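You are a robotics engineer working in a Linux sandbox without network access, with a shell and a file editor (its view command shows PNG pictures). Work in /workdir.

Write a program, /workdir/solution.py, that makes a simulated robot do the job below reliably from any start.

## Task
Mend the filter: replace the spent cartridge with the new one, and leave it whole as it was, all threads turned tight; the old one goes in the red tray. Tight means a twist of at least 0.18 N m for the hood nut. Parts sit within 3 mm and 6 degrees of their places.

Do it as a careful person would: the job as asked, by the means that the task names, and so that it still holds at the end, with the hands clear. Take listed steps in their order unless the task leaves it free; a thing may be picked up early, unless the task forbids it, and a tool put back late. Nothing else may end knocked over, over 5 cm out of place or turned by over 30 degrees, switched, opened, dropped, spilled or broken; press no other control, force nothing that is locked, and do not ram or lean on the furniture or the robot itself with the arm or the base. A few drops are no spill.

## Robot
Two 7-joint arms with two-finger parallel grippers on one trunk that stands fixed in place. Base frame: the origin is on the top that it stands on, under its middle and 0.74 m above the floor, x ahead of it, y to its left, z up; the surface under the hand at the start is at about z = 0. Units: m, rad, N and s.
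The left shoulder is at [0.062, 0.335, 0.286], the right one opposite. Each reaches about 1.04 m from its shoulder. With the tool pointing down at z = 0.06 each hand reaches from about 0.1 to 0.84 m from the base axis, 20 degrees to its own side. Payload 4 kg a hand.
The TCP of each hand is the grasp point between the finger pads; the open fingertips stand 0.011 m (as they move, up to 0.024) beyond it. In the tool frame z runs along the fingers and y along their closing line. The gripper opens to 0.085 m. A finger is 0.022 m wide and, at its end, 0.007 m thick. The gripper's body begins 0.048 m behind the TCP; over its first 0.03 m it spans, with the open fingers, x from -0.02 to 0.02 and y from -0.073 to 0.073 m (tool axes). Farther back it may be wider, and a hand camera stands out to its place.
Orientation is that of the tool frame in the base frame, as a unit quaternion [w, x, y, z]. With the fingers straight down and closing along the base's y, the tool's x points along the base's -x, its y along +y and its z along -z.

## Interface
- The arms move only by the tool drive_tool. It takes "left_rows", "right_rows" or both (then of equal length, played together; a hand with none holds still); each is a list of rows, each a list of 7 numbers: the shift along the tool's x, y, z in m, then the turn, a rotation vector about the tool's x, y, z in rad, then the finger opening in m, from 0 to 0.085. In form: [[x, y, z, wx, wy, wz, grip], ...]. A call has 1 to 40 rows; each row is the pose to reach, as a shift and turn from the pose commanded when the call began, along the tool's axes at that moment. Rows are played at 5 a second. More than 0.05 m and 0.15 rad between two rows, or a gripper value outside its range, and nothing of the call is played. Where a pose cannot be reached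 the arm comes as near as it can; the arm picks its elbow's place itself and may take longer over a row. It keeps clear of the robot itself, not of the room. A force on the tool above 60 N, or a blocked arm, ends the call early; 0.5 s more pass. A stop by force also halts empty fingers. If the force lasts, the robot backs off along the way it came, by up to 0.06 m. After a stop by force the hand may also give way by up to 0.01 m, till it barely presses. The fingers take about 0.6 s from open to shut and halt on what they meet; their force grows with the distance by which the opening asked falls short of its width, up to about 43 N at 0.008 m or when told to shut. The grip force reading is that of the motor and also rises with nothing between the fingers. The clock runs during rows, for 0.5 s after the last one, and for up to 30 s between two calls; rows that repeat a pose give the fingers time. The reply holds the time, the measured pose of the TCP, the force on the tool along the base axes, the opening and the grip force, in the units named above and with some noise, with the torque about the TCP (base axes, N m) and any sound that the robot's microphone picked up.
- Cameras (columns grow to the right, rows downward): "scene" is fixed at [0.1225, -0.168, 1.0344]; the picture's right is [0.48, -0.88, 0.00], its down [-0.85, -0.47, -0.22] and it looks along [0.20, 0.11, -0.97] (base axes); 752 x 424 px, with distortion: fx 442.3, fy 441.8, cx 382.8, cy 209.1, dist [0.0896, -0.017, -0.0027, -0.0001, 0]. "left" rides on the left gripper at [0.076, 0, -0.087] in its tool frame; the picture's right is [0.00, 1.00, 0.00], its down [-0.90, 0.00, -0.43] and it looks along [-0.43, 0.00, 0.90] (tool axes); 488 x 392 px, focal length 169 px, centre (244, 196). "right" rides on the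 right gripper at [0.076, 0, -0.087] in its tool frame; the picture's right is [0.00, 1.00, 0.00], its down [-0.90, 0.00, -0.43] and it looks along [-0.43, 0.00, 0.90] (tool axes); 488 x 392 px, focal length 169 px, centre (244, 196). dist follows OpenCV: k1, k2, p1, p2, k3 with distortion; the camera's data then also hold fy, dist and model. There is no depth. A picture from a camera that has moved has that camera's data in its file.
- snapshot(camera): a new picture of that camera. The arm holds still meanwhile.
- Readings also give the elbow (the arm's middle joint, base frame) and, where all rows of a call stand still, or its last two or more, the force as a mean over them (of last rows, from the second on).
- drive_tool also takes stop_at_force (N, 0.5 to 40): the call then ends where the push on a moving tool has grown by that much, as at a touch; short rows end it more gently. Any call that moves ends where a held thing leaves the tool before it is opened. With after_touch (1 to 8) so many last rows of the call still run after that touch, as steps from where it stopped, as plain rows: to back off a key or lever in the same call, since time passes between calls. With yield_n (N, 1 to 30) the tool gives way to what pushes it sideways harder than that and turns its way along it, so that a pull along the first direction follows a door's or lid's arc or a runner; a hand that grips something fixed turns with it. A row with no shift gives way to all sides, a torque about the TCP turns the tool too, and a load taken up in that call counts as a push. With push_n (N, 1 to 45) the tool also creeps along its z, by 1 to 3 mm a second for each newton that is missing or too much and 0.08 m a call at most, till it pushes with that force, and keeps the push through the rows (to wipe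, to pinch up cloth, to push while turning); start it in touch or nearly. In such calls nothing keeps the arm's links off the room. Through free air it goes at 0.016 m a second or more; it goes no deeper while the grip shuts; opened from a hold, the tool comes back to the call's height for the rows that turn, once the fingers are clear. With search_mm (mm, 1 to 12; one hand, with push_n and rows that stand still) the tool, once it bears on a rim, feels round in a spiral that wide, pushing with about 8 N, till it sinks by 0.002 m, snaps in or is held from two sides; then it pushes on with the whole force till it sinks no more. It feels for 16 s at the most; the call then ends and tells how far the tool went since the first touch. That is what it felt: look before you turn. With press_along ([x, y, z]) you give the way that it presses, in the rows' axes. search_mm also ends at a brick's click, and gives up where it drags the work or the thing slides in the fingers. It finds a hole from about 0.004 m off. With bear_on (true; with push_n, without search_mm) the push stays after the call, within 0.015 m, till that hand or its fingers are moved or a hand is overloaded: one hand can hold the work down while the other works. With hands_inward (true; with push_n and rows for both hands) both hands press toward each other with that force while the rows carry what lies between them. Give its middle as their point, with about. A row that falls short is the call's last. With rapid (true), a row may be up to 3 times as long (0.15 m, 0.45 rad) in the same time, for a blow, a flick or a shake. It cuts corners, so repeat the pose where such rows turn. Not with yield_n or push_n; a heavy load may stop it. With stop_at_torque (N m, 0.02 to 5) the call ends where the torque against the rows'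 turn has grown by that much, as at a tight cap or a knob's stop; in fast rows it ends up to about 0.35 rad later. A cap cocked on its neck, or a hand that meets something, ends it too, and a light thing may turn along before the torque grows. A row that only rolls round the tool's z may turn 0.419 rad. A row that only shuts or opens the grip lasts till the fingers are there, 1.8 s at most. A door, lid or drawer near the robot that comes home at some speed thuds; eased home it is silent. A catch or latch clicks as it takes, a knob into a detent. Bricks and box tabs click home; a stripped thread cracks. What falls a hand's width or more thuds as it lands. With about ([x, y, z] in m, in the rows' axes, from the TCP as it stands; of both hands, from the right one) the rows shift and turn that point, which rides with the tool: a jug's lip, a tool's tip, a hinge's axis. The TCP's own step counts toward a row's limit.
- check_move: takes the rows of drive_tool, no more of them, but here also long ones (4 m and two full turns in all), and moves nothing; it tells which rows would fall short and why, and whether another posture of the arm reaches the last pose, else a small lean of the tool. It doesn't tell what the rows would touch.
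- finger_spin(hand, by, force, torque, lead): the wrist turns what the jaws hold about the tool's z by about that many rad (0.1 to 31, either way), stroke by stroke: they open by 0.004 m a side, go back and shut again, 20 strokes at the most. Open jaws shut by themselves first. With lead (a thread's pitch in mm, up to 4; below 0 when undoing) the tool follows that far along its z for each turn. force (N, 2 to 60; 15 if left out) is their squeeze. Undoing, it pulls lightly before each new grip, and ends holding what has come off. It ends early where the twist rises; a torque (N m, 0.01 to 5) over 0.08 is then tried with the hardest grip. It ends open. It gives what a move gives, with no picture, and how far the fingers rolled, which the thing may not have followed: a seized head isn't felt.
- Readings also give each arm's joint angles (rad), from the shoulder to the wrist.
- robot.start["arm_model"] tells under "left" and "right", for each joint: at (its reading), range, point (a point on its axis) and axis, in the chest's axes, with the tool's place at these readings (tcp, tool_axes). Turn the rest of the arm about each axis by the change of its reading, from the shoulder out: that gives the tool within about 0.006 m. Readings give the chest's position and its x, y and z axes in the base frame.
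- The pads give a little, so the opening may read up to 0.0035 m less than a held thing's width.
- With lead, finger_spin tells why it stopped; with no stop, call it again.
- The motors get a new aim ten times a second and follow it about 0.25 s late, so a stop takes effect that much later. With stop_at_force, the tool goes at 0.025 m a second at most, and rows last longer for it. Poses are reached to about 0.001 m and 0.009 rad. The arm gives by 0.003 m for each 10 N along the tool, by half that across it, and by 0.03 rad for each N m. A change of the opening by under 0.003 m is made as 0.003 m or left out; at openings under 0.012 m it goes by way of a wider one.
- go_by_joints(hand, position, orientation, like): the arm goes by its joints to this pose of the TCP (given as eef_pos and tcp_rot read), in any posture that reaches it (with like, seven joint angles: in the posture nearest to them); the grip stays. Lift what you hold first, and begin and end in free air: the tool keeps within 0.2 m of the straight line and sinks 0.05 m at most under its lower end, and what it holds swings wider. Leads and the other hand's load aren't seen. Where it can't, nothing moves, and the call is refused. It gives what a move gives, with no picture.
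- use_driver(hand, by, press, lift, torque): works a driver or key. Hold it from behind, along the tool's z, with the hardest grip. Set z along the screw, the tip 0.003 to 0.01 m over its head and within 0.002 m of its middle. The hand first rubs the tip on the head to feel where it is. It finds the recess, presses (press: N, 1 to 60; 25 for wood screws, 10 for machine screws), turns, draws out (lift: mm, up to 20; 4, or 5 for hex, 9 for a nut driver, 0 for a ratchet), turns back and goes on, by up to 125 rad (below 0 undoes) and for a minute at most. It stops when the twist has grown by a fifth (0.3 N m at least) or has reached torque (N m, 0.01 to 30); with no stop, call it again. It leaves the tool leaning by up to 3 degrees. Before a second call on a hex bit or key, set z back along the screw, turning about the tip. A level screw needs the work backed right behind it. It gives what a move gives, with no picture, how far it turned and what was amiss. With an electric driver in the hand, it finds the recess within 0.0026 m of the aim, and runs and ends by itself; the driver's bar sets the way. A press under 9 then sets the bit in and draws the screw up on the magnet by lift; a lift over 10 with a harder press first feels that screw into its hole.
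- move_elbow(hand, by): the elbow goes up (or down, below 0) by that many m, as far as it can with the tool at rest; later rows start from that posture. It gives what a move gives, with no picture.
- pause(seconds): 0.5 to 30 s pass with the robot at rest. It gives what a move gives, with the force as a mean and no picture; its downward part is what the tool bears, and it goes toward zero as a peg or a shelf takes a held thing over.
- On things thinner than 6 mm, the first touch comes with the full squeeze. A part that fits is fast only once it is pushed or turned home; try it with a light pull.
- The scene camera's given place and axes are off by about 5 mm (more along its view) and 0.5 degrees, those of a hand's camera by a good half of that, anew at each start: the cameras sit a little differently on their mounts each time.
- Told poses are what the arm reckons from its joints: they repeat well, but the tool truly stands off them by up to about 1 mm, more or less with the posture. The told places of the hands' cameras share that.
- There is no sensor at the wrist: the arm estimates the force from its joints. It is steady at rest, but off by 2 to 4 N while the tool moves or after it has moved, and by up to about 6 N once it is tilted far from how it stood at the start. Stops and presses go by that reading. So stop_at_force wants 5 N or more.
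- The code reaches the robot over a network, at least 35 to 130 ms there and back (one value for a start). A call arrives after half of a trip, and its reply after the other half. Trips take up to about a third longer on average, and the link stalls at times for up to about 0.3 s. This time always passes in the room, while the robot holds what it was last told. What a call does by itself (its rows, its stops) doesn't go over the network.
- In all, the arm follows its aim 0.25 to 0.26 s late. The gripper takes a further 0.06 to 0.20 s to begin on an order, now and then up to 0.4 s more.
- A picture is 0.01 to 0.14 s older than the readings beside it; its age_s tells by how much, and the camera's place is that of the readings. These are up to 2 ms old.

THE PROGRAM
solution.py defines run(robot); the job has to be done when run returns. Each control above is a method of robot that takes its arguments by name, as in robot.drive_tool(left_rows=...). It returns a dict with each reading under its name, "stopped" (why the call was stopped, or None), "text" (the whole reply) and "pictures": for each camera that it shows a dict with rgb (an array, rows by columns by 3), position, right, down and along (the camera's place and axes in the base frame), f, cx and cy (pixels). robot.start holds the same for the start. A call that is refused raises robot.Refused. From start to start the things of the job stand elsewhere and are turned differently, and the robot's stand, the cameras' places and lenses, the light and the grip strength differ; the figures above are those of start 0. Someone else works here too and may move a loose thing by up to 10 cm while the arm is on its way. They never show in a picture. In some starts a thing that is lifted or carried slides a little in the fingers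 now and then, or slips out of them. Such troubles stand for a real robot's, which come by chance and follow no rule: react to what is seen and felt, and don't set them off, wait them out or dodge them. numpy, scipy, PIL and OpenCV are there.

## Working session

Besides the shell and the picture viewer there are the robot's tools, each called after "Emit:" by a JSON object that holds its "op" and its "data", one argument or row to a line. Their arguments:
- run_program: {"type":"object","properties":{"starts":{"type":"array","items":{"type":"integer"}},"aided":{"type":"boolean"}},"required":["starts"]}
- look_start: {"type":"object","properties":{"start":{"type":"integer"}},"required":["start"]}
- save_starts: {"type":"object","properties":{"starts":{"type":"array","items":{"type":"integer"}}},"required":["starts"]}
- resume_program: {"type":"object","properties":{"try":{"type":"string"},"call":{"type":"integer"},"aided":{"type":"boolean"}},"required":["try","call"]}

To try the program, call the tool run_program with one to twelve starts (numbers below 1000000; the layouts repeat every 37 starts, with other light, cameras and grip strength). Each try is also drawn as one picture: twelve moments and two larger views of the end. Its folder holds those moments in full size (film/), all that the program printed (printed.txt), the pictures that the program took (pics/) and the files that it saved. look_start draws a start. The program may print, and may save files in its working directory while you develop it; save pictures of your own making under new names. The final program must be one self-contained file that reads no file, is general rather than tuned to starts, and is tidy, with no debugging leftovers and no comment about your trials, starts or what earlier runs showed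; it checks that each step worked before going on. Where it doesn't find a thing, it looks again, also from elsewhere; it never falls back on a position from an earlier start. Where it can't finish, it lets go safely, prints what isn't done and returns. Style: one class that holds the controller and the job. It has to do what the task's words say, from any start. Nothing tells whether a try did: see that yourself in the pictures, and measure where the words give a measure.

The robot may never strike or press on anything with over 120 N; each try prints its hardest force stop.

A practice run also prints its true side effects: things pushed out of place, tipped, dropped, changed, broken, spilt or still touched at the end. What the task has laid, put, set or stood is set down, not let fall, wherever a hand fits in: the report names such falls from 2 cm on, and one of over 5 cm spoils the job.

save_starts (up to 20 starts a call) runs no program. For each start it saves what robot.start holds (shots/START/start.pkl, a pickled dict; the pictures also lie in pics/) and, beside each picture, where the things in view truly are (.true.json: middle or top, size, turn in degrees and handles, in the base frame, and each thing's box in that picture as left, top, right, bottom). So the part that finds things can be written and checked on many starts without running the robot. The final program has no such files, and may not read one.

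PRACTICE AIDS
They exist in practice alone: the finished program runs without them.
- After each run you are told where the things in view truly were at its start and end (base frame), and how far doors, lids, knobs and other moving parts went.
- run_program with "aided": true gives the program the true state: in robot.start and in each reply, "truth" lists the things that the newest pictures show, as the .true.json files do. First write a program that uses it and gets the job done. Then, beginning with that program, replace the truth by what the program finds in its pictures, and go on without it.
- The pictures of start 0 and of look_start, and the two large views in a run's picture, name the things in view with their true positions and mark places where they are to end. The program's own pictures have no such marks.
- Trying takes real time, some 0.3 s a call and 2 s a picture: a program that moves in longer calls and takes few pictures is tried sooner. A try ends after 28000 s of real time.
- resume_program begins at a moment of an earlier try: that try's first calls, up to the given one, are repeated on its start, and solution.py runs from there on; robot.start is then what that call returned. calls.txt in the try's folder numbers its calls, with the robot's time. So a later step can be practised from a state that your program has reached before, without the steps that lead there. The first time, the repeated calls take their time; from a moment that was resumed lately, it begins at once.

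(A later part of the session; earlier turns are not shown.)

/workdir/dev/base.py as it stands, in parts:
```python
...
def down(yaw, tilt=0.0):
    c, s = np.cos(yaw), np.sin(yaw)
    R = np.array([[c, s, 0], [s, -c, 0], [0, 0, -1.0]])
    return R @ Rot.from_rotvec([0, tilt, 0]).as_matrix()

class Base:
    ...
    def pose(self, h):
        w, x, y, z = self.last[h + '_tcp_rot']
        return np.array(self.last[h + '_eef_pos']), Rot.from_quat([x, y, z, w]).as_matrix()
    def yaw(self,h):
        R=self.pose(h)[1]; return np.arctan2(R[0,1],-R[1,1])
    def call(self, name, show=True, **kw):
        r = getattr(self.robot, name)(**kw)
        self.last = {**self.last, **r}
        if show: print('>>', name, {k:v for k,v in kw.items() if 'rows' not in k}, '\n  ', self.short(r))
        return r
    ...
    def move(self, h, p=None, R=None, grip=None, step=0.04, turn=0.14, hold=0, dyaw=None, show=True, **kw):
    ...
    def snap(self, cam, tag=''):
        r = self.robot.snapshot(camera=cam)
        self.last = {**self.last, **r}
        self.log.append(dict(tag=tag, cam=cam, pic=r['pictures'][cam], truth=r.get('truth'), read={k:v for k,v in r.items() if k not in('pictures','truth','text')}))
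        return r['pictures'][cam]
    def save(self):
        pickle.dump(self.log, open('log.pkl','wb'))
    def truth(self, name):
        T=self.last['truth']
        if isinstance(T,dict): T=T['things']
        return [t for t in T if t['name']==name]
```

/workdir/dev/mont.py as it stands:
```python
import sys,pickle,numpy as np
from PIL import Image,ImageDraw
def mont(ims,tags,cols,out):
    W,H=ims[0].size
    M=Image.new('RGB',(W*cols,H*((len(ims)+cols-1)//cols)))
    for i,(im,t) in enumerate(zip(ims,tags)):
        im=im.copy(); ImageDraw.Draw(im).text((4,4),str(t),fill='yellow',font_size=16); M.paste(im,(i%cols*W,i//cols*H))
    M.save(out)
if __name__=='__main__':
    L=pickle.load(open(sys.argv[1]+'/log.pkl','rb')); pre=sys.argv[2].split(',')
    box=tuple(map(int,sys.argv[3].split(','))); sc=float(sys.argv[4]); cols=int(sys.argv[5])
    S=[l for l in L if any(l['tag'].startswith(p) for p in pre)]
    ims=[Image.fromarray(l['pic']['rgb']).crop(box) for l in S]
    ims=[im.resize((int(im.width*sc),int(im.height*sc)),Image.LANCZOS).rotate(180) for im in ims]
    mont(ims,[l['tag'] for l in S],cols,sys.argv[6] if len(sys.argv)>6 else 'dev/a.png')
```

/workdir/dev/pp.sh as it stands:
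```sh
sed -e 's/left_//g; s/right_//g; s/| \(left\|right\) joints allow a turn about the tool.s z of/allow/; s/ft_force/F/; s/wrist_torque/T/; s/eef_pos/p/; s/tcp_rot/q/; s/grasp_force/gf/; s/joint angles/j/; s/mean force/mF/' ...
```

```bash
cd /workdir; sh dev/pp.sh runs/009*/printed.txt;  python3 dev/mont.py runs/009* new,hood,nut 124,100,364,320 1.6 5 dev/a.png; tail -1 runs/009*/calls.txt
```

```text
   time: 318.5 | p: [0.3769, -0.1266, 0.0598] | F: [-2.4, -0.3, 1.5] | mF: [-2.24, -0.23, 1.48] | T: [0.11, -0.41, -0.07] | width: 0.05 | gf: 38.2 j7 -0.702 
T [('filter tu', [0.237, -0.109, 0.033], -39.0, 0), ('new cartr', [0.376, -0.126, 0.028], 65.0, 0), ('fan hood', [0.42, 0.03, 0.02], 0.0, 0), ('hood nut', [0.331, 0.0, 0.021], 125.0, 0), ('hood nut', [0.211, 0.059, 0.021], -159.0, 0)]
T [('filter tu', [0.237, -0.109, 0.033], -39.0, 0), ('new cartr', [0.238, -0.108, 0.093], -39.0, 0), ('fan hood', [0.42, 0.03, 0.02], 0.0, 0), ('hood nut', [0.331, 0.0, 0.021], 125.0, 0), ('hood nut', [0.211, 0.059, 0.021], -159.0, 0)]
T [('filter tu', [0.237, -0.109, 0.033], -39.0, 0), ('new cartr', [0.238, -0.109, 0.079], -39.0, 0), ('fan hood', [0.42, 0.03, 0.02], 0.0, 0), ('hood nut', [0.331, 0.0, 0.021], 125.0, 0), ('hood nut', [0.211, 0.059, 0.021], -159.0, 0)]
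>> drive_tool {'stop_at_force': 6} 
   time: 328.3 | p: [0.2361, -0.109, 0.0679] | F: [0.6, 0.6, 3.5] | T: [0.17, 0.05, -0.07] | width: 0.05 | gf: 38.1 j7 0.52 
T [('filter tu', [0.237, -0.109, 0.033], -39.0, 0), ('new cartr', [0.237, -0.108, 0.036], -39.0, 0), ('fan hood', [0.42, 0.03, 0.02], 0.0, 0), ('hood nut', [0.331, 0.0, 0.021], 125.0, 0), ('hood nut', [0.211, 0.059, 0.021], -159.0, 0)]
   time: 329.7 | p: [0.2372, -0.1085, 0.0679] | F: [0.3, 0.0, 2.8] | mF: [0.3, 0.13, 2.89] | T: [0.18, -0.02, -0.09] | width: 0.0699 | gf: 0.1 j7 0.522 
T [('filter tu', [0.237, -0.109, 0.033], -39.0, 0), ('new cartr', [0.238, -0.108, 0.036], -39.0, 0), ('fan hood', [0.42, 0.03, 0.02], 0.0, 0), ('hood nut', [0.331, 0.0, 0.021], 125.0, 0), ('hood nut', [0.211, 0.059, 0.021], -159.0, 0)]
   time: 337.9 | p: [0.4199, 0.0304, 0.0266] | F: [-1.1, 0.0, 1.4] | mF: [-1.25, 0.12, 1.52] | T: [0.12, -0.23, 0.0] | width: 0.0621 | gf: 38.0 j7 1.674 
T [('filter tu', [0.237, -0.109, 0.033], -39.0, 0), ('new cartr', [0.238, -0.108, 0.036], -39.0, 0), ('fan hood', [0.42, 0.031, 0.02], 0.0, 0), ('hood nut', [0.331, 0.0, 0.021], 125.0, 0), ('hood nut', [0.211, 0.059, 0.021], -159.0, 0)]
T [('filter tu', [0.237, -0.109, 0.033], -39.0, 0), ('new cartr', [0.238, -0.108, 0.036], -39.0, 0), ('fan hood', [0.237, -0.109, 0.103], -39.0, 0), ('hood nut', [0.331, 0.0, 0.021], 125.0, 0), ('hood nut', [0.211, 0.059, 0.021], -159.0, 0)]
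>> drive_tool {'stop_at_force': 6} 
   time: 344.7 | p: [0.237, -0.1095, 0.0727] | F: [0.6, 0.4, 1.1] | T: [0.09, 0.13, -0.05] | width: 0.0621 | gf: 37.9 j7 1.862 
T [('filter tu', [0.237, -0.109, 0.033], -39.0, 0), ('new cartr', [0.238, -0.108, 0.036], -39.0, 0), ('fan hood', [0.238, -0.11, 0.066], -39.0, 0), ('hood nut', [0.331, 0.0, 0.021], 125.0, 0), ('hood nut', [0.211, 0.059, 0.021], -159.0, 0)]
   time: 346.1 | p: [0.2372, -0.1095, 0.0727] | F: [0.8, 0.3, 0.9] | mF: [0.8, 0.34, 1.03] | T: [0.07, 0.14, -0.07] | width: 0.0799 | gf: 0.1 j7 1.862 
T [('filter tu', [0.237, -0.109, 0.033], -39.0, 0), ('new cartr', [0.238, -0.108, 0.036], -39.0, 0), ('fan hood', [0.238, -0.11, 0.066], -39.0, 0), ('hood nut', [0.331, 0.0, 0.021], 125.0, 0), ('hood nut', [0.211, 0.059, 0.021], -159.0, 0)]
   time: 353.3 | p: [0.3302, -0.0007, 0.0504] | F: [-1.1, 0.1, 0.8] | mF: [-1.15, 0.05, 0.83] | T: [0.11, -0.21, -0.2] | width: 0.0257 | gf: 33.3 j7 1.47 
T [('filter tu', [0.237, -0.109, 0.033], -39.0, 0), ('new cartr', [0.238, -0.108, 0.036], -39.0, 0), ('fan hood', [0.238, -0.11, 0.066], -39.0, 0), ('hood nut', [0.331, -0.001, 0.021], 124.0, 0), ('hood nut', [0.211, 0.059, 0.021], -159.0, 0)]
T [('filter tu', [0.237, -0.109, 0.033], -39.0, 0), ('new cartr', [0.238, -0.108, 0.036], -39.0, 0), ('fan hood', [0.238, -0.11, 0.066], -39.0, 0), ('hood nut', [0.192, -0.072, 0.092], -4.0, 0), ('hood nut', [0.211, 0.059, 0.021], -159.0, 0)]
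>> drive_tool {'stop_at_force': 5} 
   time: 365.9 | p: [0.1918, -0.0726, 0.1083] | F: [-0.7, 1.0, 1.8] | T: [-0.03, -0.08, -0.21] | width: 0.024 | gf: 24.6 j7 -2.264 
T [('filter tu', [0.237, -0.109, 0.033], -39.0, 0), ('new cartr', [0.238, -0.108, 0.036], -39.0, 0), ('fan hood', [0.238, -0.11, 0.066], -39.0, 0), ('hood nut', [0.192, -0.073, 0.078], -4.0, 0), ('hood nut', [0.211, 0.059, 0.021], -159.0, 0)]
210 365.9 s snapshot
```

View /workdir/dev/a.png

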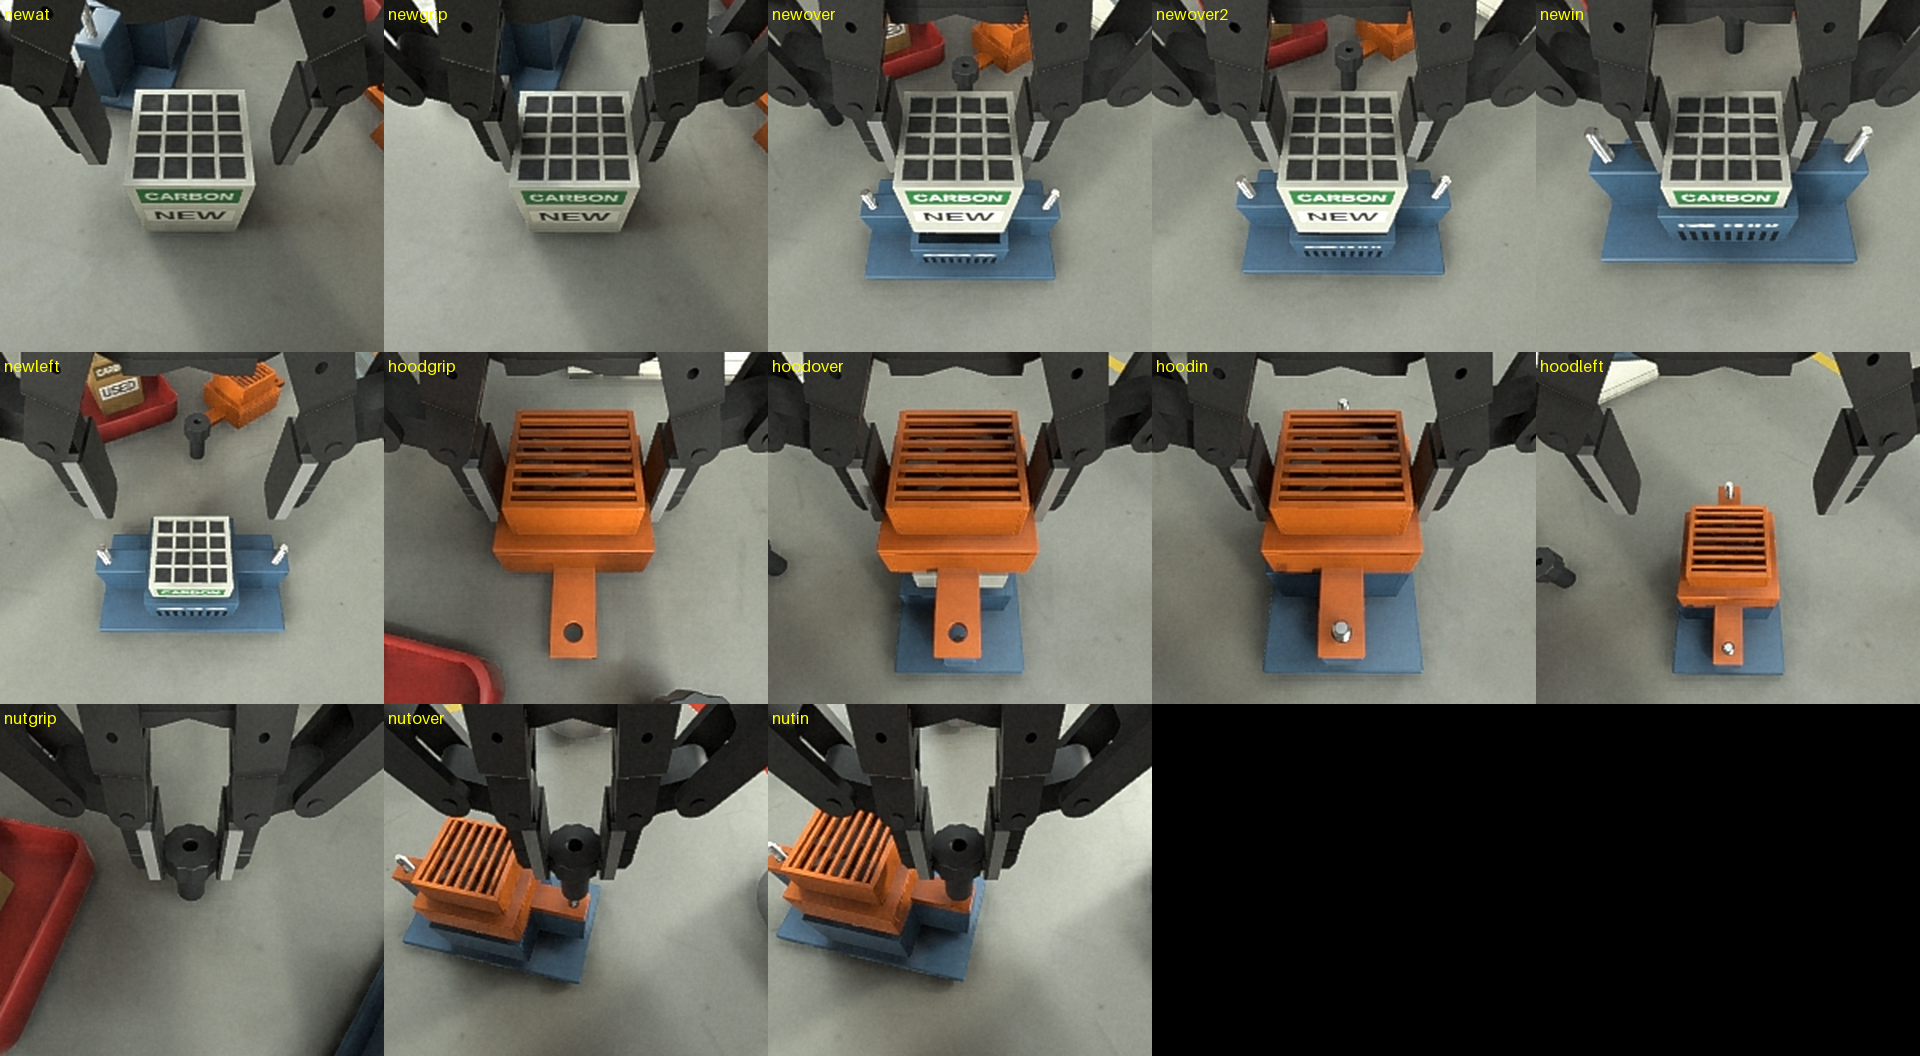

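```bash
cd /workdir; cat > dev/e1.py <<'E'
def run(robot):
    b=Base(robot)
    h='left'
    def T(): print('T',[(t['name'][:9],t['centre'],t['yaw'],t['tilt']) for t in b.last['truth'] if t['name'] in ('filter tub','hood nut')])
    N=13; S=5.2
    for k in range(6):
        g=0.022
        b.call('drive_tool',left_rows=[[0,0,0,0,0,0,g]]+[[0,0,0.001*S/6.283*i/N,0,0,S*i/N,g] for i in range(1,N+1)])
        b.call('drive_tool',left_rows=[[0,0,0,0,0,0,0.036]]+[[0,0,0,0,0,-S*i/N,0.036] for i in range(1,N+1)],show=False)
        b.snap(h,f'on{k}');T()
    b.call('finger_spin',hand=h,by=12,lead=1,force=20,torque=0.3)
    b.snap(h,f'spin');T()
    b.save()
E
cat dev/base.py dev/e1.py > solution.py
```

```text
(no output)
```

Emit:
{"op": "resume_program", "data": {
  "try": "009_start0",
  "call": 210,
  "aided": true
}}

```text
start 0: the program ran to its end; ended at 482 s after 20 calls; force stops 0; side effects: none; picture: runs/010_start0/film.png
truly, at the start (base frame, m): filter tub middle [0.236, -0.107, 0.033], turned -54.0 degrees; new cartridge middle [0.376, -0.126, 0.028], turned 65.0 degrees; fan hood middle [0.236, -0.107, 0.066], turned -54.0 degrees; hood nut middle [0.202, -0.06, 0.072], turned -54.0 degrees; hood nut middle [0.27, -0.154, 0.072], turned -54.0 degrees; red tray top [0.31, 0.127, 0.004], turned -102.0 degrees; fume filter leaflet middle [0.619, -0.176, 0.133], turned -91.0 degrees; extruder cover middle [0.39, -0.495, 0.007], turned -84.0 degrees; extruder body middle [0.38, -0.595, 0.011], turned -98.0 degrees; tension lever middle [0.27, -0.529, 0.007], turned -80.0 degrees; scrap tray middle [0.31, 0.127, 0.013], turned -102.0 degrees; extruder leaflet middle [0.609, -0.73, 0.133], turned -90.0 degrees; pivot bush middle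 [0.28, -0.62, 0.008], turned -90.0 degrees
truly, at the end (base frame, m): filter tub middle [0.199, -0.011, 0.033], turned 84.0 degrees; fan hood middle [0.199, -0.011, 0.066], turned 85.0 degrees; hood nut middle [0.193, -0.069, 0.072], turned 90.0 degrees; spent cartridge middle [0.311, 0.13, 0.032], turned -11.0 degrees; scrap tray middle [0.31, 0.127, 0.013], turned -102.0 degrees; extruder body middle [0.38, -0.595, 0.011], turned -98.0 degrees; extruder cover middle [0.39, -0.495, 0.007], turned -84.0 degrees; tension lever middle [0.27, -0.529, 0.007], turned -80.0 degrees; extruder leaflet middle [0.609, -0.73, 0.133], turned -90.0 degrees; fume filter leaflet middle [0.619, -0.176, 0.133], turned -91.0 degrees
width: 0.024 | left_grasp_force: 16.7 | left_joint angles: [0.511, 1.023, -1.354, 1.848, 1.073, 1.244, 1.869] | left joints allow a turn about the tool's z of: [1.396, -6.283]
T [('filter tu', [0.236, -0.11, 0.033], -40.0, 0), ('hood nut', [0.192, -0.073, 0.076], -166.0, 0), ('hood nut', [0.211, 0.059, 0.021], -159.0, 0)]
>> drive_tool {} 
   time: 400.7 | left_eef_pos: [0.1926, -0.0735, 0.1054] | left_tcp_rot: [-0.003, 0.454, 0.891, 0.0] | left_ft_force: [-2.3, 1.8, 0.3] | left_wrist_torque: [-0.01, -0.27, -0.05] | left_width: 0.0259 | left_grasp_force: 20.9 | left_joint angles: [0.527, 0.972, -1.283, 1.841, 1.018, 1.185, 1.916] | left joints allow a turn about the tool's z of: [1.396, -6.283]
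T [('filter tu', [0.236, -0.111, 0.033], -41.0, 0), ('hood nut', [0.192, -0.073, 0.075], -104.0, 0), ('hood nut', [0.211, 0.059, 0.021], -159.0, 0)]
>> drive_tool {} 
   time: 410.9 | left_eef_pos: [0.1921, -0.0731, 0.1041] | left_tcp_rot: [0.001, 0.452, 0.892, 0.0] | left_ft_force: [0.5, 0.3, 0.5] | left_wrist_torque: [-0.07, 0.04, -0.06] | left_width: 0.024 | left_grasp_force: 20.8 | left_joint angles: [0.522, 0.993, -1.312, 1.85, 1.051, 1.206, 1.883] | left joints allow a turn about the tool's z of: [1.396, -6.283]
T [('filter tu', [0.238, -0.109, 0.033], -44.0, 0), ('hood nut', [0.196, -0.069, 0.074], -23.0, 0), ('hood nut', [0.211, 0.059, 0.021], -159.0, 0)]
>> drive_tool {} 
   time: 421.0 | left_eef_pos: [0.1926, -0.073, 0.1043] | left_tcp_rot: [-0.001, 0.453, 0.891, -0.001] | left_ft_force: [-2.3, 1.6, 1.3] | left_wrist_torque: [-0.04, -0.2, -0.3] | left_width: 0.0257 | left_grasp_force: 19.4 | left_joint angles: [0.529, 0.96, -1.267, 1.848, 1.014, 1.166, 1.918] | left joints allow a turn about the tool's z of: [1.396, -6.283]
T [('filter tu', [0.229, -0.11, 0.033], -45.0, 0), ('hood nut', [0.188, -0.07, 0.074], 58.0, 0), ('hood nut', [0.211, 0.059, 0.021], -159.0, 0)]
>> finger_spin {'hand': 'left', 'by': 12, 'lead': 1, 'force': 20, 'torque': 0.3} 
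   time: 481.8 | left_eef_pos: [0.1935, -0.0701, 0.1026] | left_tcp_rot: [0.001, 0.755, -0.655, -0.002] | left_ft_force: [-1.3, -0.3, 1.7] | left_mean force: [-1.56, 0.23, 1.67] | left_wrist_torque: [0.2, -0.2, -0.05] | left_width: 0.0383 | left_grasp_force: 0.0 | left_joint angles: [1.096, 0.55, -0.208, 1.876, 0.157, 0.733, 0.038] | fingers rolled: 12.008 | strokes: 5
T [('filter tu', [0.199, -0.011, 0.033], 84.0, 0), ('hood nut', [0.193, -0.069, 0.072], 90.0, 0), ('hood nut', [0.254, 0.059, 0.021], -149.0, 0)]
```

```bash
cd /workdir; tail -1 runs/010*/calls.txt;  cat runs/010*/calls.txt | tail -22 | head -8
```

```text
230 481.8 s snapshot
209 365.9 s drive_tool
210 365.9 s snapshot
211 370.9 s drive_tool
212 375.9 s drive_tool
213 375.9 s snapshot
214 380.8 s drive_tool
215 385.9 s drive_tool
216 385.9 s snapshot
```

```bash
cd /workdir; cat > dev/e1.py <<'E'
def run(robot):
    b=Base(robot)
    h='left'
    def T():
        b.snap(h)
        print('   T',[(t['name'][:9],t['centre'],t['yaw'],t['tilt']) for t in b.last['truth'] if t['name'] in ('filter tub','hood nut') and t['centre'][2]>0.03])
    def step(dz,w,g=0.0,n=1,hold=2,**k):
        rows=[[0,0,dz*i/n,0,0,w*i/n,g] for i in range(1,n+1)]; rows+=[rows[-1]]*hold
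        r=b.call('drive_tool',left_rows=rows,show=False,**k)
        print(dz,w,'z',r['left_eef_pos'][2],'yaw %.1f'%np.degrees(b.yaw(h)),'F',r.get('left_mean force',r['left_ft_force']),'Tz',r['left_wrist_torque'][2],r['left_width'],r['stopped'], [l for l in r['text'].split('\n') if 'sound' in l or 'heard' in l])
    step(0,0); step(0,0);T()
    for i in range(6): step(0,0.04)
    T()
    for i in range(2): step(0,-0.03)
    T()
    step(0.004,0,n=3); step(0,0)
    for i in range(12):
        step(0,0.04)
        if i%3==2:T()
    for i in range(2): step(0,-0.03)
    step(0.005,0,n=3); step(0,0)
    for i in range(21):
        step(0,0.04)
        if i%3==2:T()
    print(b.last['text'])
    step(-0.009,0,n=3)
    b.save()
E
cat dev/base.py dev/e1.py > solution.py
```

```text
(no output)
```

Emit:
{"op": "resume_program", "data": {
  "try": "010_start0",
  "call": 230,
  "aided": true
}}

```text
start 0: the program ran to its end; ended at 543 s after 64 calls; force stops 0; side effects: ff nut1 is still touched; picture: runs/011_start0/film.png
truly, at the start (base frame, m): filter tub middle [0.236, -0.107, 0.033], turned -54.0 degrees; new cartridge middle [0.376, -0.126, 0.028], turned 65.0 degrees; fan hood middle [0.236, -0.107, 0.066], turned -54.0 degrees; hood nut middle [0.202, -0.06, 0.072], turned -54.0 degrees; hood nut middle [0.27, -0.154, 0.072], turned -54.0 degrees; red tray top [0.31, 0.127, 0.004], turned -102.0 degrees; fume filter leaflet middle [0.619, -0.176, 0.133], turned -91.0 degrees; extruder cover middle [0.39, -0.495, 0.007], turned -84.0 degrees; extruder body middle [0.38, -0.595, 0.011], turned -98.0 degrees; tension lever middle [0.27, -0.529, 0.007], turned -80.0 degrees; scrap tray middle [0.31, 0.127, 0.013], turned -102.0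 degrees; extruder leaflet middle [0.609, -0.73, 0.133], turned -90.0 degrees; pivot bush middle [0.28, -0.62, 0.008], turned -90.0 degrees
truly, at the end (base frame, m): filter tub middle [0.234, -0.027, 0.039], turned 48.0 degrees; fan hood middle [0.235, -0.027, 0.072], turned 48.0 degrees; hood nut middle [0.195, -0.07, 0.079], turned 39.0 degrees; hood nut middle [0.258, 0.06, 0.021], turned -146.0 degrees; scrap tray middle [0.31, 0.127, 0.013], turned -102.0 degrees; extruder body middle [0.38, -0.595, 0.011], turned -98.0 degrees; extruder cover middle [0.39, -0.495, 0.007], turned -84.0 degrees; tension lever middle [0.27, -0.529, 0.007], turned -80.0 degrees; extruder leaflet middle [0.609, -0.73, 0.133], turned -90.0 degrees; fume filter leaflet middle [0.619, -0.176, 0.133], turned -91.0 degrees
1022 yaw -116.8 F [0.76, 0.04, 8.35] Tz -0.21 0.0257 None []
0.005 0 z 0.102 yaw -116.4 F [-0.28, 3.32, 19.26] Tz -0.11 0.0257 None []
0 0 z 0.102 yaw -116.2 F [-0.25, 3.26, 19.23] Tz -0.09 0.0257 None []
0 0.04 z 0.1017 yaw -117.9 F [-0.68, 3.14, 17.79] Tz 0.18 0.0257 None []
0 0.04 z 0.1007 yaw -120.4 F [-0.58, 3.14, 17.64] Tz 0.04 0.0257 None []
0 0.04 z 0.1002 yaw -122.6 F [-1.03, 2.83, 16.92] Tz 0.21 0.0257 None []
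   T [('filter tu', [0.226, -0.021, 0.033], 58.0, 0), ('hood nut', [0.195, -0.07, 0.072], 52.0, 0)]
0 0.04 z 0.0998 yaw -125.1 F [-0.91, 1.28, 13.94] Tz 0.18 0.0259 None []
0 0.04 z 0.0996 yaw -127.1 F [-0.35, 2.14, 13.8] Tz 0.19 0.0259 None []
0 0.04 z 0.0993 yaw -129.6 F [-0.59, 2.41, 14.48] Tz 0.12 0.0259 None []
   T [('filter tu', [0.226, -0.021, 0.033], 58.0, 0), ('hood nut', [0.195, -0.07, 0.072], 51.0, 0)]
0 0.04 z 0.0991 yaw -132.0 F [-0.91, 1.09, 11.89] Tz 0.22 0.0259 None []
0 0.04 z 0.0989 yaw -134.3 F [-1.41, 0.95, 12.87] Tz 0.18 0.0257 None []
0 0.04 z 0.0986 yaw -136.8 F [-0.74, 1.94, 12.28] Tz 0.03 0.0257 None []
   T [('filter tu', [0.226, -0.021, 0.033], 58.0, 0), ('hood nut', [0.195, -0.07, 0.072], 51.0, 0)]
0 0.04 z 0.0984 yaw -139.0 F [-0.82, 0.87, 12.57] Tz 0.02 0.0257 None []
0 0.04 z 0.0982 yaw -141.1 F [-0.09, 0.92, 10.92] Tz 0.02 0.0251 None []
0 0.04 z 0.098 yaw -143.5 F [-0.6, 0.77, 10.58] Tz -0.01 0.0251 None []
   T [('filter tu', [0.226, -0.021, 0.033], 58.0, 0), ('hood nut', [0.195, -0.07, 0.072], 51.0, 0)]
0 0.04 z 0.0976 yaw -146.2 F [-1.13, 1.62, 10.73] Tz -0.11 0.0248 None []
0 0.04 z 0.0974 yaw -148.2 F [-1.62, 1.08, 10.77] Tz 0.0 0.0243 None []
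0 0.04 z 0.0973 yaw -150.3 F [-1.44, 1.45, 9.15] Tz 0.17 0.024 None []
   T [('filter tu', [0.226, -0.021, 0.033], 58.0, 0), ('hood nut', [0.195, -0.07, 0.072], 51.0, 0)]
0 0.04 z 0.0972 yaw -152.3 F [-1.86, 0.21, 7.87] Tz 0.17 0.024 None []
0 0.04 z 0.0971 yaw -154.7 F [-1.79, 0.41, 8.66] Tz 0.1 0.024 None []
0 0.04 z 0.0971 yaw -156.9 F [-0.34, 1.36, 8.75] Tz -0.01 0.024 None []
   T [('filter tu', [0.23, -0.023, 0.033], 54.0, 0), ('hood nut', [0.195, -0.07, 0.072], 46.0, 0)]
0 0.04 z 0.097 yaw -159.5 F [-0.74, 2.23, 9.1] Tz -0.02 0.024 None []
0 0.04 z 0.0972 yaw -161.6 F [-1.3, 2.67, 9.89] Tz 0.13 0.024 None []
0 0.04 z 0.0972 yaw -163.9 F [-0.35, 0.91, 9.14] Tz 0.22 0.024 None []
   T [('filter tu', [0.233, -0.028, 0.033], 48.0, 0), ('hood nut', [0.195, -0.071, 0.072], 40.0, 0)]
taken
-0.009 0 z 0.1033 yaw -164.1 F [0.31, -0.35, 0.38] Tz -0.09 0.024 None []
```

```bash
cd /workdir; head -62 runs/011*/printed.txt
```

```text
0 0 z 0.1027 yaw -81.9 F [-2.35, -0.73, 1.79] Tz -0.04 0.0257 None []
0 0 z 0.1027 yaw -81.9 F [-2.91, -1.38, 1.86] Tz -0.03 0.0257 None []
   T [('filter tu', [0.199, -0.011, 0.033], 84.0, 0), ('hood nut', [0.193, -0.069, 0.072], 90.0, 0)]
0 0.04 z 0.1027 yaw -83.7 F [-2.46, 1.77, 2.12] Tz 0.0 0.0257 None []
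0 0.04 z 0.1027 yaw -86.3 F [-1.39, 2.04, 0.91] Tz -0.06 0.0257 None []
0 0.04 z 0.1027 yaw -88.4 F [-2.75, 1.59, -0.03] Tz -0.05 0.0257 None []
0 0.04 z 0.1027 yaw -90.8 F [-1.32, 1.84, 0.53] Tz 0.0 0.0257 None []
0 0.04 z 0.1027 yaw -93.3 F [0.6, 0.69, 0.16] Tz -0.05 0.0257 None []
0 0.04 z 0.1031 yaw -95.3 F [-2.08, -0.94, 0.64] Tz 0.04 0.0257 None []
   T [('filter tu', [0.211, -0.014, 0.033], 72.0, 0), ('hood nut', [0.193, -0.069, 0.073], 77.0, 0)]
0 -0.03 z 0.1029 yaw -94.0 F [0.94, -1.35, 0.72] Tz -0.22 0.0257 None []
0 -0.03 z 0.1028 yaw -92.3 F [0.19, -0.05, 0.43] Tz -0.11 0.0257 None []
   T [('filter tu', [0.211, -0.014, 0.033], 72.0, 0), ('hood nut', [0.193, -0.069, 0.072], 77.0, 0)]
0.004 0 z 0.1028 yaw -92.1 F [-0.97, 2.28, 9.19] Tz -0.06 0.0257 None []
0 0 z 0.1028 yaw -92.1 F [-0.97, 2.25, 9.17] Tz -0.06 0.0257 None []
0 0.04 z 0.1028 yaw -94.0 F [-0.69, 2.77, 10.14] Tz 0.17 0.0257 None []
0 0.04 z 0.1028 yaw -96.5 F [-0.95, 2.86, 9.59] Tz 0.11 0.0257 None []
0 0.04 z 0.1028 yaw -98.6 F [-0.36, 2.88, 9.76] Tz 0.14 0.0257 None []
   T [('filter tu', [0.212, -0.015, 0.033], 71.0, 0), ('hood nut', [0.194, -0.07, 0.072], 71.0, 0)]
0 0.04 z 0.1028 yaw -100.7 F [-0.14, 0.46, 9.57] Tz 0.22 0.0257 None []
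0 0.04 z 0.1028 yaw -102.9 F [-1.49, -0.14, 9.84] Tz 0.29 0.0257 None []
0 0.04 z 0.1027 yaw -105.4 F [0.37, 2.06, 10.21] Tz 0.01 0.0257 None []
   T [('filter tu', [0.215, -0.015, 0.033], 68.0, 0), ('hood nut', [0.194, -0.069, 0.072], 65.0, 0)]
0 0.04 z 0.1027 yaw -107.8 F [-2.03, 1.54, 9.67] Tz 0.1 0.0257 None []
0 0.04 z 0.1025 yaw -110.0 F [-1.75, 1.27, 10.72] Tz 0.07 0.0257 None []
0 0.04 z 0.1025 yaw -112.2 F [0.08, 0.52, 11.0] Tz 0.2 0.0257 None []
   T [('filter tu', [0.22, -0.018, 0.033], 63.0, 0), ('hood nut', [0.194, -0.07, 0.072], 59.0, 0)]
0 0.04 z 0.1024 yaw -114.4 F [0.21, 0.76, 10.53] Tz 0.18 0.0257 None []
0 0.04 z 0.1024 yaw -117.1 F [0.39, 2.15, 8.53] Tz 0.08 0.0257 None []
0 0.04 z 0.1023 yaw -119.3 F [1.23, 2.41, 8.94] Tz 0.06 0.0257 None []
   T [('filter tu', [0.225, -0.02, 0.033], 58.0, 0), ('hood nut', [0.195, -0.07, 0.072], 53.0, 0)]
0 -0.03 z 0.1022 yaw -118.0 F [0.59, 0.84, 8.6] Tz -0.17 0.0257 None []
0 -0.03 z 0.1022 yaw -116.8 F [0.76, 0.04, 8.35] Tz -0.21 0.0257 None []
0.005 0 z 0.102 yaw -116.4 F [-0.28, 3.32, 19.26] Tz -0.11 0.0257 None []
0 0 z 0.102 yaw -116.2 F [-0.25, 3.26, 19.23] Tz -0.09 0.0257 None []
0 0.04 z 0.1017 yaw -117.9 F [-0.68, 3.14, 17.79] Tz 0.18 0.0257 None []
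0 0.04 z 0.1007 yaw -120.4 F [-0.58, 3.14, 17.64] Tz 0.04 0.0257 None []
0 0.04 z 0.1002 yaw -122.6 F [-1.03, 2.83, 16.92] Tz 0.21 0.0257 None []
   T [('filter tu', [0.226, -0.021, 0.033], 58.0, 0), ('hood nut', [0.195, -0.07, 0.072], 52.0, 0)]
0 0.04 z 0.0998 yaw -125.1 F [-0.91, 1.28, 13.94] Tz 0.18 0.0259 None []
0 0.04 z 0.0996 yaw -127.1 F [-0.35, 2.14, 13.8] Tz 0.19 0.0259 None []
0 0.04 z 0.0993 yaw -129.6 F [-0.59, 2.41, 14.48] Tz 0.12 0.0259 None []
   T [('filter tu', [0.226, -0.021, 0.033], 58.0, 0), ('hood nut', [0.195, -0.07, 0.072], 51.0, 0)]
0 0.04 z 0.0991 yaw -132.0 F [-0.91, 1.09, 11.89] Tz 0.22 0.0259 None []
0 0.04 z 0.0989 yaw -134.3 F [-1.41, 0.95, 12.87] Tz 0.18 0.0257 None []
0 0.04 z 0.0986 yaw -136.8 F [-0.74, 1.94, 12.28] Tz 0.03 0.0257 None []
   T [('filter tu', [0.226, -0.021, 0.033], 58.0, 0), ('hood nut', [0.195, -0.07, 0.072], 51.0, 0)]
0 0.04 z 0.0984 yaw -139.0 F [-0.82, 0.87, 12.57] Tz 0.02 0.0257 None []
0 0.04 z 0.0982 yaw -141.1 F [-0.09, 0.92, 10.92] Tz 0.02 0.0251 None []
0 0.04 z 0.098 yaw -143.5 F [-0.6, 0.77, 10.58] Tz -0.01 0.0251 None []
   T [('filter tu', [0.226, -0.021, 0.033], 58.0, 0), ('hood nut', [0.195, -0.07, 0.072], 51.0, 0)]
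0 0.04 z 0.0976 yaw -146.2 F [-1.13, 1.62, 10.73] Tz -0.11 0.0248 None []
0 0.04 z 0.0974 yaw -148.2 F [-1.62, 1.08, 10.77] Tz 0.0 0.0243 None []
0 0.04 z 0.0973 yaw -150.3 F [-1.44, 1.45, 9.15] Tz 0.17 0.024 None []
   T [('filter tu', [0.226, -0.021, 0.033], 58.0, 0), ('hood nut', [0.195, -0.07, 0.072], 51.0, 0)]
0 0.04 z 0.0972 yaw -152.3 F [-1.86, 0.21, 7.87] Tz 0.17 0.024 None []
0 0.04 z 0.0971 yaw -154.7 F [-1.79, 0.41, 8.66] Tz 0.1 0.024 None []
0 0.04 z 0.0971 yaw -156.9 F [-0.34, 1.36, 8.75] Tz -0.01 0.024 None []
   T [('filter tu', [0.23, -0.023, 0.033], 54.0, 0), ('hood nut', [0.195, -0.07, 0.072], 46.0, 0)]
0 0.04 z 0.097 yaw -159.5 F [-0.74, 2.23, 9.1] Tz -0.02 0.024 None []
0 0.04 z 0.0972 yaw -161.6 F [-1.3, 2.67, 9.89] Tz 0.13 0.024 None []
0 0.04 z 0.0972 yaw -163.9 F [-0.35, 0.91, 9.14] Tz 0.22 0.024 None []
```

```bash
cd /workdir; cat > dev/e1.py <<'E'
def run(robot):
    b=Base(robot)
    h='left'
    def T():
        b.snap(h)
        print('   T',[(t['name'][:9],t['centre'],t['yaw'],t['tilt']) for t in b.last['truth'] if t['name'] in ('filter tub','hood nut') and t['centre'][2]>0.03])
    f=b.truth('filter tub')[0]
    fc=np.array(f['centre']); fy=np.radians(f['yaw'])
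    ex=np.array([np.cos(fy),np.sin(fy),0])
    r=b.move('right',[0.4,-0.55,0.36],show=False)
    b.move(h,[0.42,0.0,0.3],down(np.pi,0.0),show=False)
    R=down(np.radians(126))
    n=fc-0.058*ex
    b.move(h,[n[0],n[1],0.14],R,grip=0.045,show=False)
    b.move(h,[n[0],n[1],0.103],R,step=0.01,grip=0.038); T()
    p,R=b.pose(h); q=np.array(b.last['left_joint angles'])
    def roll(q7,z):
        Rn=R@Rot.from_rotvec([0,0,q7-q[6]]).as_matrix()
        x,y,zz,w=Rot.from_matrix(Rn).as_quat()
        try:
            b.call('go_by_joints',hand=h,position=[float(n[0]),float(n[1]),float(z)],orientation=[w,x,y,zz],like=[*map(float,q[:6]),float(q7)])
        except robot.Refused as e: print('refused',e)
    roll(2.8,0.103);T()
    for k in range(3):
        b.call('drive_tool',left_rows=[[0,0,0,0,0,0,0.02]],show=False)
        roll(-2.8,0.1039+0.0009*k); T()
        b.call('drive_tool',left_rows=[[0,0,0,0,0,0,0.038]],show=False)
        roll(2.8,0.1039+0.0009*k); T()
    b.save()
E
cat dev/base.py dev/e1.py > solution.py
```

```text
(no output)
```

Emit:
{"op": "run_program", "data": {
  "starts": [0,4],
  "aided": true
}}

```text
start 0: the program ran to its end; ended at 115 s after 25 calls; force stops 0; side effects: none; picture: runs/012_start0/film.png
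truly, at the start (base frame, m): filter tub middle [0.236, -0.107, 0.033], turned -54.0 degrees; new cartridge middle [0.376, -0.126, 0.028], turned 65.0 degrees; fan hood middle [0.236, -0.107, 0.066], turned -54.0 degrees; hood nut middle [0.202, -0.06, 0.072], turned -54.0 degrees; hood nut middle [0.27, -0.154, 0.072], turned -54.0 degrees; red tray top [0.31, 0.127, 0.004], turned -102.0 degrees; fume filter leaflet middle [0.619, -0.176, 0.133], turned -91.0 degrees; extruder cover middle [0.39, -0.495, 0.007], turned -84.0 degrees; extruder body middle [0.38, -0.595, 0.011], turned -98.0 degrees; tension lever middle [0.27, -0.529, 0.007], turned -80.0 degrees; scrap tray middle [0.31, 0.127, 0.013], turned -102.0 degrees; extruder leaflet middle [0.609, -0.73, 0.133], turned -90.0 degrees; pivot bush middle [0.28, -0.62, 0.008], turned -90.0 degrees
truly, at the end (base frame, m): filter tub middle [0.236, -0.107, 0.033], turned -54.0 degrees; new cartridge middle [0.376, -0.126, 0.028], turned 65.0 degrees; fan hood middle [0.236, -0.107, 0.066], turned -54.0 degrees; hood nut middle [0.202, -0.06, 0.075], turned 179.0 degrees; hood nut middle [0.271, -0.153, 0.072], turned -54.0 degrees; red tray top [0.31, 0.127, 0.004], turned -102.0 degrees; scrap tray middle [0.31, 0.127, 0.013], turned -102.0 degrees; extruder body middle [0.38, -0.595, 0.011], turned -98.0 degrees; extruder cover middle [0.39, -0.495, 0.007], turned -84.0 degrees; tension lever middle [0.27, -0.529, 0.007], turned -80.0 degrees; extruder leaflet middle [0.609, -0.73, 0.133], turned -90.0 degrees; fume filter leaflet middle [0.619, -0.176, 0.133], turned -91.0 degrees
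rasp_force: 19.4 | left_joint angles: [0.841, 0.59, -0.543, 1.894, 0.422, 0.771, -2.752]
   T [('filter tu', [0.236, -0.107, 0.033], -54.0, 0), ('hood nut', [0.202, -0.06, 0.074], -136.0, 0), ('hood nut', [0.27, -0.154, 0.072], -54.0, 0)]
>> go_by_joints {'hand': 'left', 'position': [0.20190845536703655, -0.06007701432625304, 0.1048], 'orientation': [np.float64(-0.000981639769105656), np.float64(0.6139175057917227), np.float64(0.7893695560708363), np.float64(-0.00019082548223763022)], 'like': [0.799, 0.613, -0.607, 1.888, 0.476, 0.789, 2.8]} 
   time: 79.0 | left_eef_pos: [0.2017, -0.0602, 0.1047] | left_tcp_rot: [-0.002, 0.614, 0.79, -0.001] | left_ft_force: [-0.1, -0.3, 0.3] | left_wrist_torque: [0.13, -0.04, -0.02] | left_width: 0.0383 | left_grasp_force: 0.1 | left_joint angles: [0.773, 0.623, -0.651, 1.887, 0.508, 0.805, 2.766]
   T [('filter tu', [0.236, -0.107, 0.033], -54.0, 0), ('hood nut', [0.202, -0.06, 0.074], -136.0, 0), ('hood nut', [0.27, -0.154, 0.072], -54.0, 0)]
>> go_by_joints {'hand': 'left', 'position': [0.20190845536703655, -0.06007701432625304, 0.1057], 'orientation': [np.float64(-0.0008609986456427798), np.float64(0.842876236662099), np.float64(0.5381065411601463), np.float64(-0.0005086377229053391)], 'like': [0.799, 0.613, -0.607, 1.888, 0.476, 0.789, -2.8]} 
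   time: 96.9 | left_eef_pos: [0.2013, -0.06, 0.1056] | left_tcp_rot: [0.0, 0.842, 0.539, 0.0] | left_ft_force: [-1.3, -0.4, 1.3] | left_wrist_torque: [0.18, -0.15, -0.1] | left_width: 0.024 | left_grasp_force: 17.9 | left_joint angles: [0.848, 0.586, -0.534, 1.892, 0.415, 0.775, -2.749]
   T [('filter tu', [0.236, -0.107, 0.033], -54.0, 0), ('hood nut', [0.202, -0.06, 0.075], 179.0, 0), ('hood nut', [0.271, -0.153, 0.072], -54.0, 0)]
>> go_by_joints {'hand': 'left', 'position': [0.20190845536703655, -0.06007701432625304, 0.1057], 'orientation': [np.float64(-0.000981639769105656), np.float64(0.6139175057917227), np.float64(0.7893695560708363), np.float64(-0.00019082548223763022)], 'like': [0.799, 0.613, -0.607, 1.888, 0.476, 0.789, 2.8]} 
   time: 114.5 | left_eef_pos: [0.2015, -0.0601, 0.1055] | left_tcp_rot: [-0.002, 0.612, 0.791, -0.001] | left_ft_force: [-0.3, 0.1, 1.2] | left_wrist_torque: [0.03, -0.05, -0.06] | left_width: 0.0383 | left_grasp_force: 0.0 | left_joint angles: [0.768, 0.623, -0.661, 1.887, 0.513, 0.81, 2.758]
   T [('filter tu', [0.236, -0.107, 0.033], -54.0, 0), ('hood nut', [0.202, -0.06, 0.075], 179.0, 0), ('hood nut', [0.271, -0.153, 0.072], -54.0, 0)]

start 4: the program ran to its end; ended at 115 s after 25 calls; force stops 0; side effects: none; picture: runs/012_start4/film.png
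truly, at the start (base frame, m): filter tub middle [0.405, -0.064, 0.033], turned -70.0 degrees; new cartridge middle [0.275, -0.05, 0.028], turned 80.0 degrees; fan hood middle [0.405, -0.064, 0.066], turned -70.0 degrees; hood nut middle [0.385, -0.009, 0.072], turned -70.0 degrees; hood nut middle [0.425, -0.118, 0.072], turned -70.0 degrees; red tray top [0.199, 0.108, 0.004], turned 55.0 degrees; fume filter leaflet middle [0.611, -0.088, 0.133], turned -92.0 degrees; extruder cover middle [0.39, -0.395, 0.007], turned -84.0 degrees; extruder body middle [0.38, -0.495, 0.011], turned -98.0 degrees; tension lever middle [0.27, -0.429, 0.007], turned -80.0 degrees; scrap tray middle [0.199, 0.108, 0.013], turned 55.0 degrees; pivot bush middle [0.28, -0.52, 0.008], turned -90.0 degrees; extruder leaflet middle [0.609, -0.63, 0.133], turned -90.0 degrees
truly, at the end (base frame, m): filter tub middle [0.406, -0.064, 0.033], turned -69.0 degrees; new cartridge middle [0.275, -0.05, 0.028], turned 80.0 degrees; fan hood middle [0.406, -0.064, 0.066], turned -69.0 degrees; hood nut middle [0.385, -0.009, 0.075], turned 158.0 degrees; hood nut middle [0.426, -0.118, 0.072], turned -69.0 degrees; red tray top [0.199, 0.108, 0.004], turned 55.0 degrees; fume filter leaflet middle [0.611, -0.088, 0.133], turned -92.0 degrees; scrap tray middle [0.199, 0.108, 0.013], turned 55.0 degrees; extruder leaflet middle [0.609, -0.63, 0.133], turned -90.0 degrees; extruder body middle [0.38, -0.495, 0.011], turned -98.0 degrees; pivot bush middle [0.28, -0.52, 0.008], turned -90.0 degrees; extruder cover middle [0.39, -0.395, 0.007], turned -84.0 degrees; tension lever middle [0.27, -0.429, 0.007], turned -80.0 degrees; feed knob middle [0.355, -0.73, 0.007], turned 90.0 degrees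; hex screwdriver middle [0.393, -0.881, 0.076], turned -90.0 degrees; idler bearing middle [0.28, -0.74, 0.004], turned -90.0 degrees
.4 | left_joint angles: [0.417, 0.705, -0.613, 1.703, 0.501, 0.89, -2.749]
   T [('filter tu', [0.406, -0.064, 0.033], -70.0, 0), ('hood nut', [0.386, -0.009, 0.074], -159.0, 0), ('hood nut', [0.426, -0.118, 0.072], -70.0, 0)]
>> go_by_joints {'hand': 'left', 'position': [0.38516283168711124, -0.009497827994417313, 0.1048], 'orientation': [np.float64(6.500116734213039e-06), np.float64(0.4558063482113503), np.float64(0.890078408276614), np.float64(-0.0010000038754837735)], 'like': [0.377, 0.735, -0.686, 1.695, 0.562, 0.918, 2.8]} 
   time: 80.0 | left_eef_pos: [0.3853, -0.0097, 0.1048] | left_tcp_rot: [-0.001, 0.457, 0.889, -0.002] | left_ft_force: [-1.6, 0.4, -1.0] | left_wrist_torque: [-0.08, -0.22, -0.07] | left_width: 0.0384 | left_grasp_force: 0.0 | left_joint angles: [0.363, 0.738, -0.709, 1.696, 0.574, 0.927, 2.793]
   T [('filter tu', [0.406, -0.064, 0.033], -70.0, 0), ('hood nut', [0.386, -0.009, 0.074], -159.0, 0), ('hood nut', [0.426, -0.118, 0.072], -70.0, 0)]
>> go_by_joints {'hand': 'left', 'position': [0.38516283168711124, -0.009497827994417313, 0.1057], 'orientation': [np.float64(0.000341114003600975), np.float64(0.7276366437856273), np.float64(0.685962035808386), np.float64(-0.000940048530155459)], 'like': [0.377, 0.735, -0.686, 1.695, 0.562, 0.918, -2.8]} 
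   time: 97.7 | left_eef_pos: [0.3847, -0.0098, 0.1055] | left_tcp_rot: [0.002, 0.728, 0.686, -0.001] | left_ft_force: [-2.0, -1.1, -1.2] | left_wrist_torque: [0.02, -0.34, -0.19] | left_width: 0.0244 | left_grasp_force: 16.7 | left_joint angles: [0.414, 0.705, -0.621, 1.703, 0.504, 0.895, -2.754]
   T [('filter tu', [0.406, -0.064, 0.033], -69.0, 0), ('hood nut', [0.385, -0.009, 0.075], 158.0, 0), ('hood nut', [0.426, -0.118, 0.072], -69.0, 0)]
>> go_by_joints {'hand': 'left', 'position': [0.38516283168711124, -0.009497827994417313, 0.1057], 'orientation': [np.float64(6.500116734213039e-06), np.float64(0.4558063482113503), np.float64(0.890078408276614), np.float64(-0.0010000038754837735)], 'like': [0.377, 0.735, -0.686, 1.695, 0.562, 0.918, 2.8]} 
   time: 115.3 | left_eef_pos: [0.3857, -0.0096, 0.1055] | left_tcp_rot: [-0.001, 0.455, 0.891, -0.001] | left_ft_force: [-1.1, -0.2, -0.2] | left_wrist_torque: [0.02, -0.19, -0.14] | left_width: 0.038 | left_grasp_force: 0.0 | left_joint angles: [0.36, 0.738, -0.714, 1.696, 0.579, 0.93, 2.782]
   T [('filter tu', [0.406, -0.064, 0.033], -69.0, 0), ('hood nut', [0.385, -0.009, 0.075], 158.0, 0), ('hood nut', [0.426, -0.118, 0.072], -69.0, 0)]
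```

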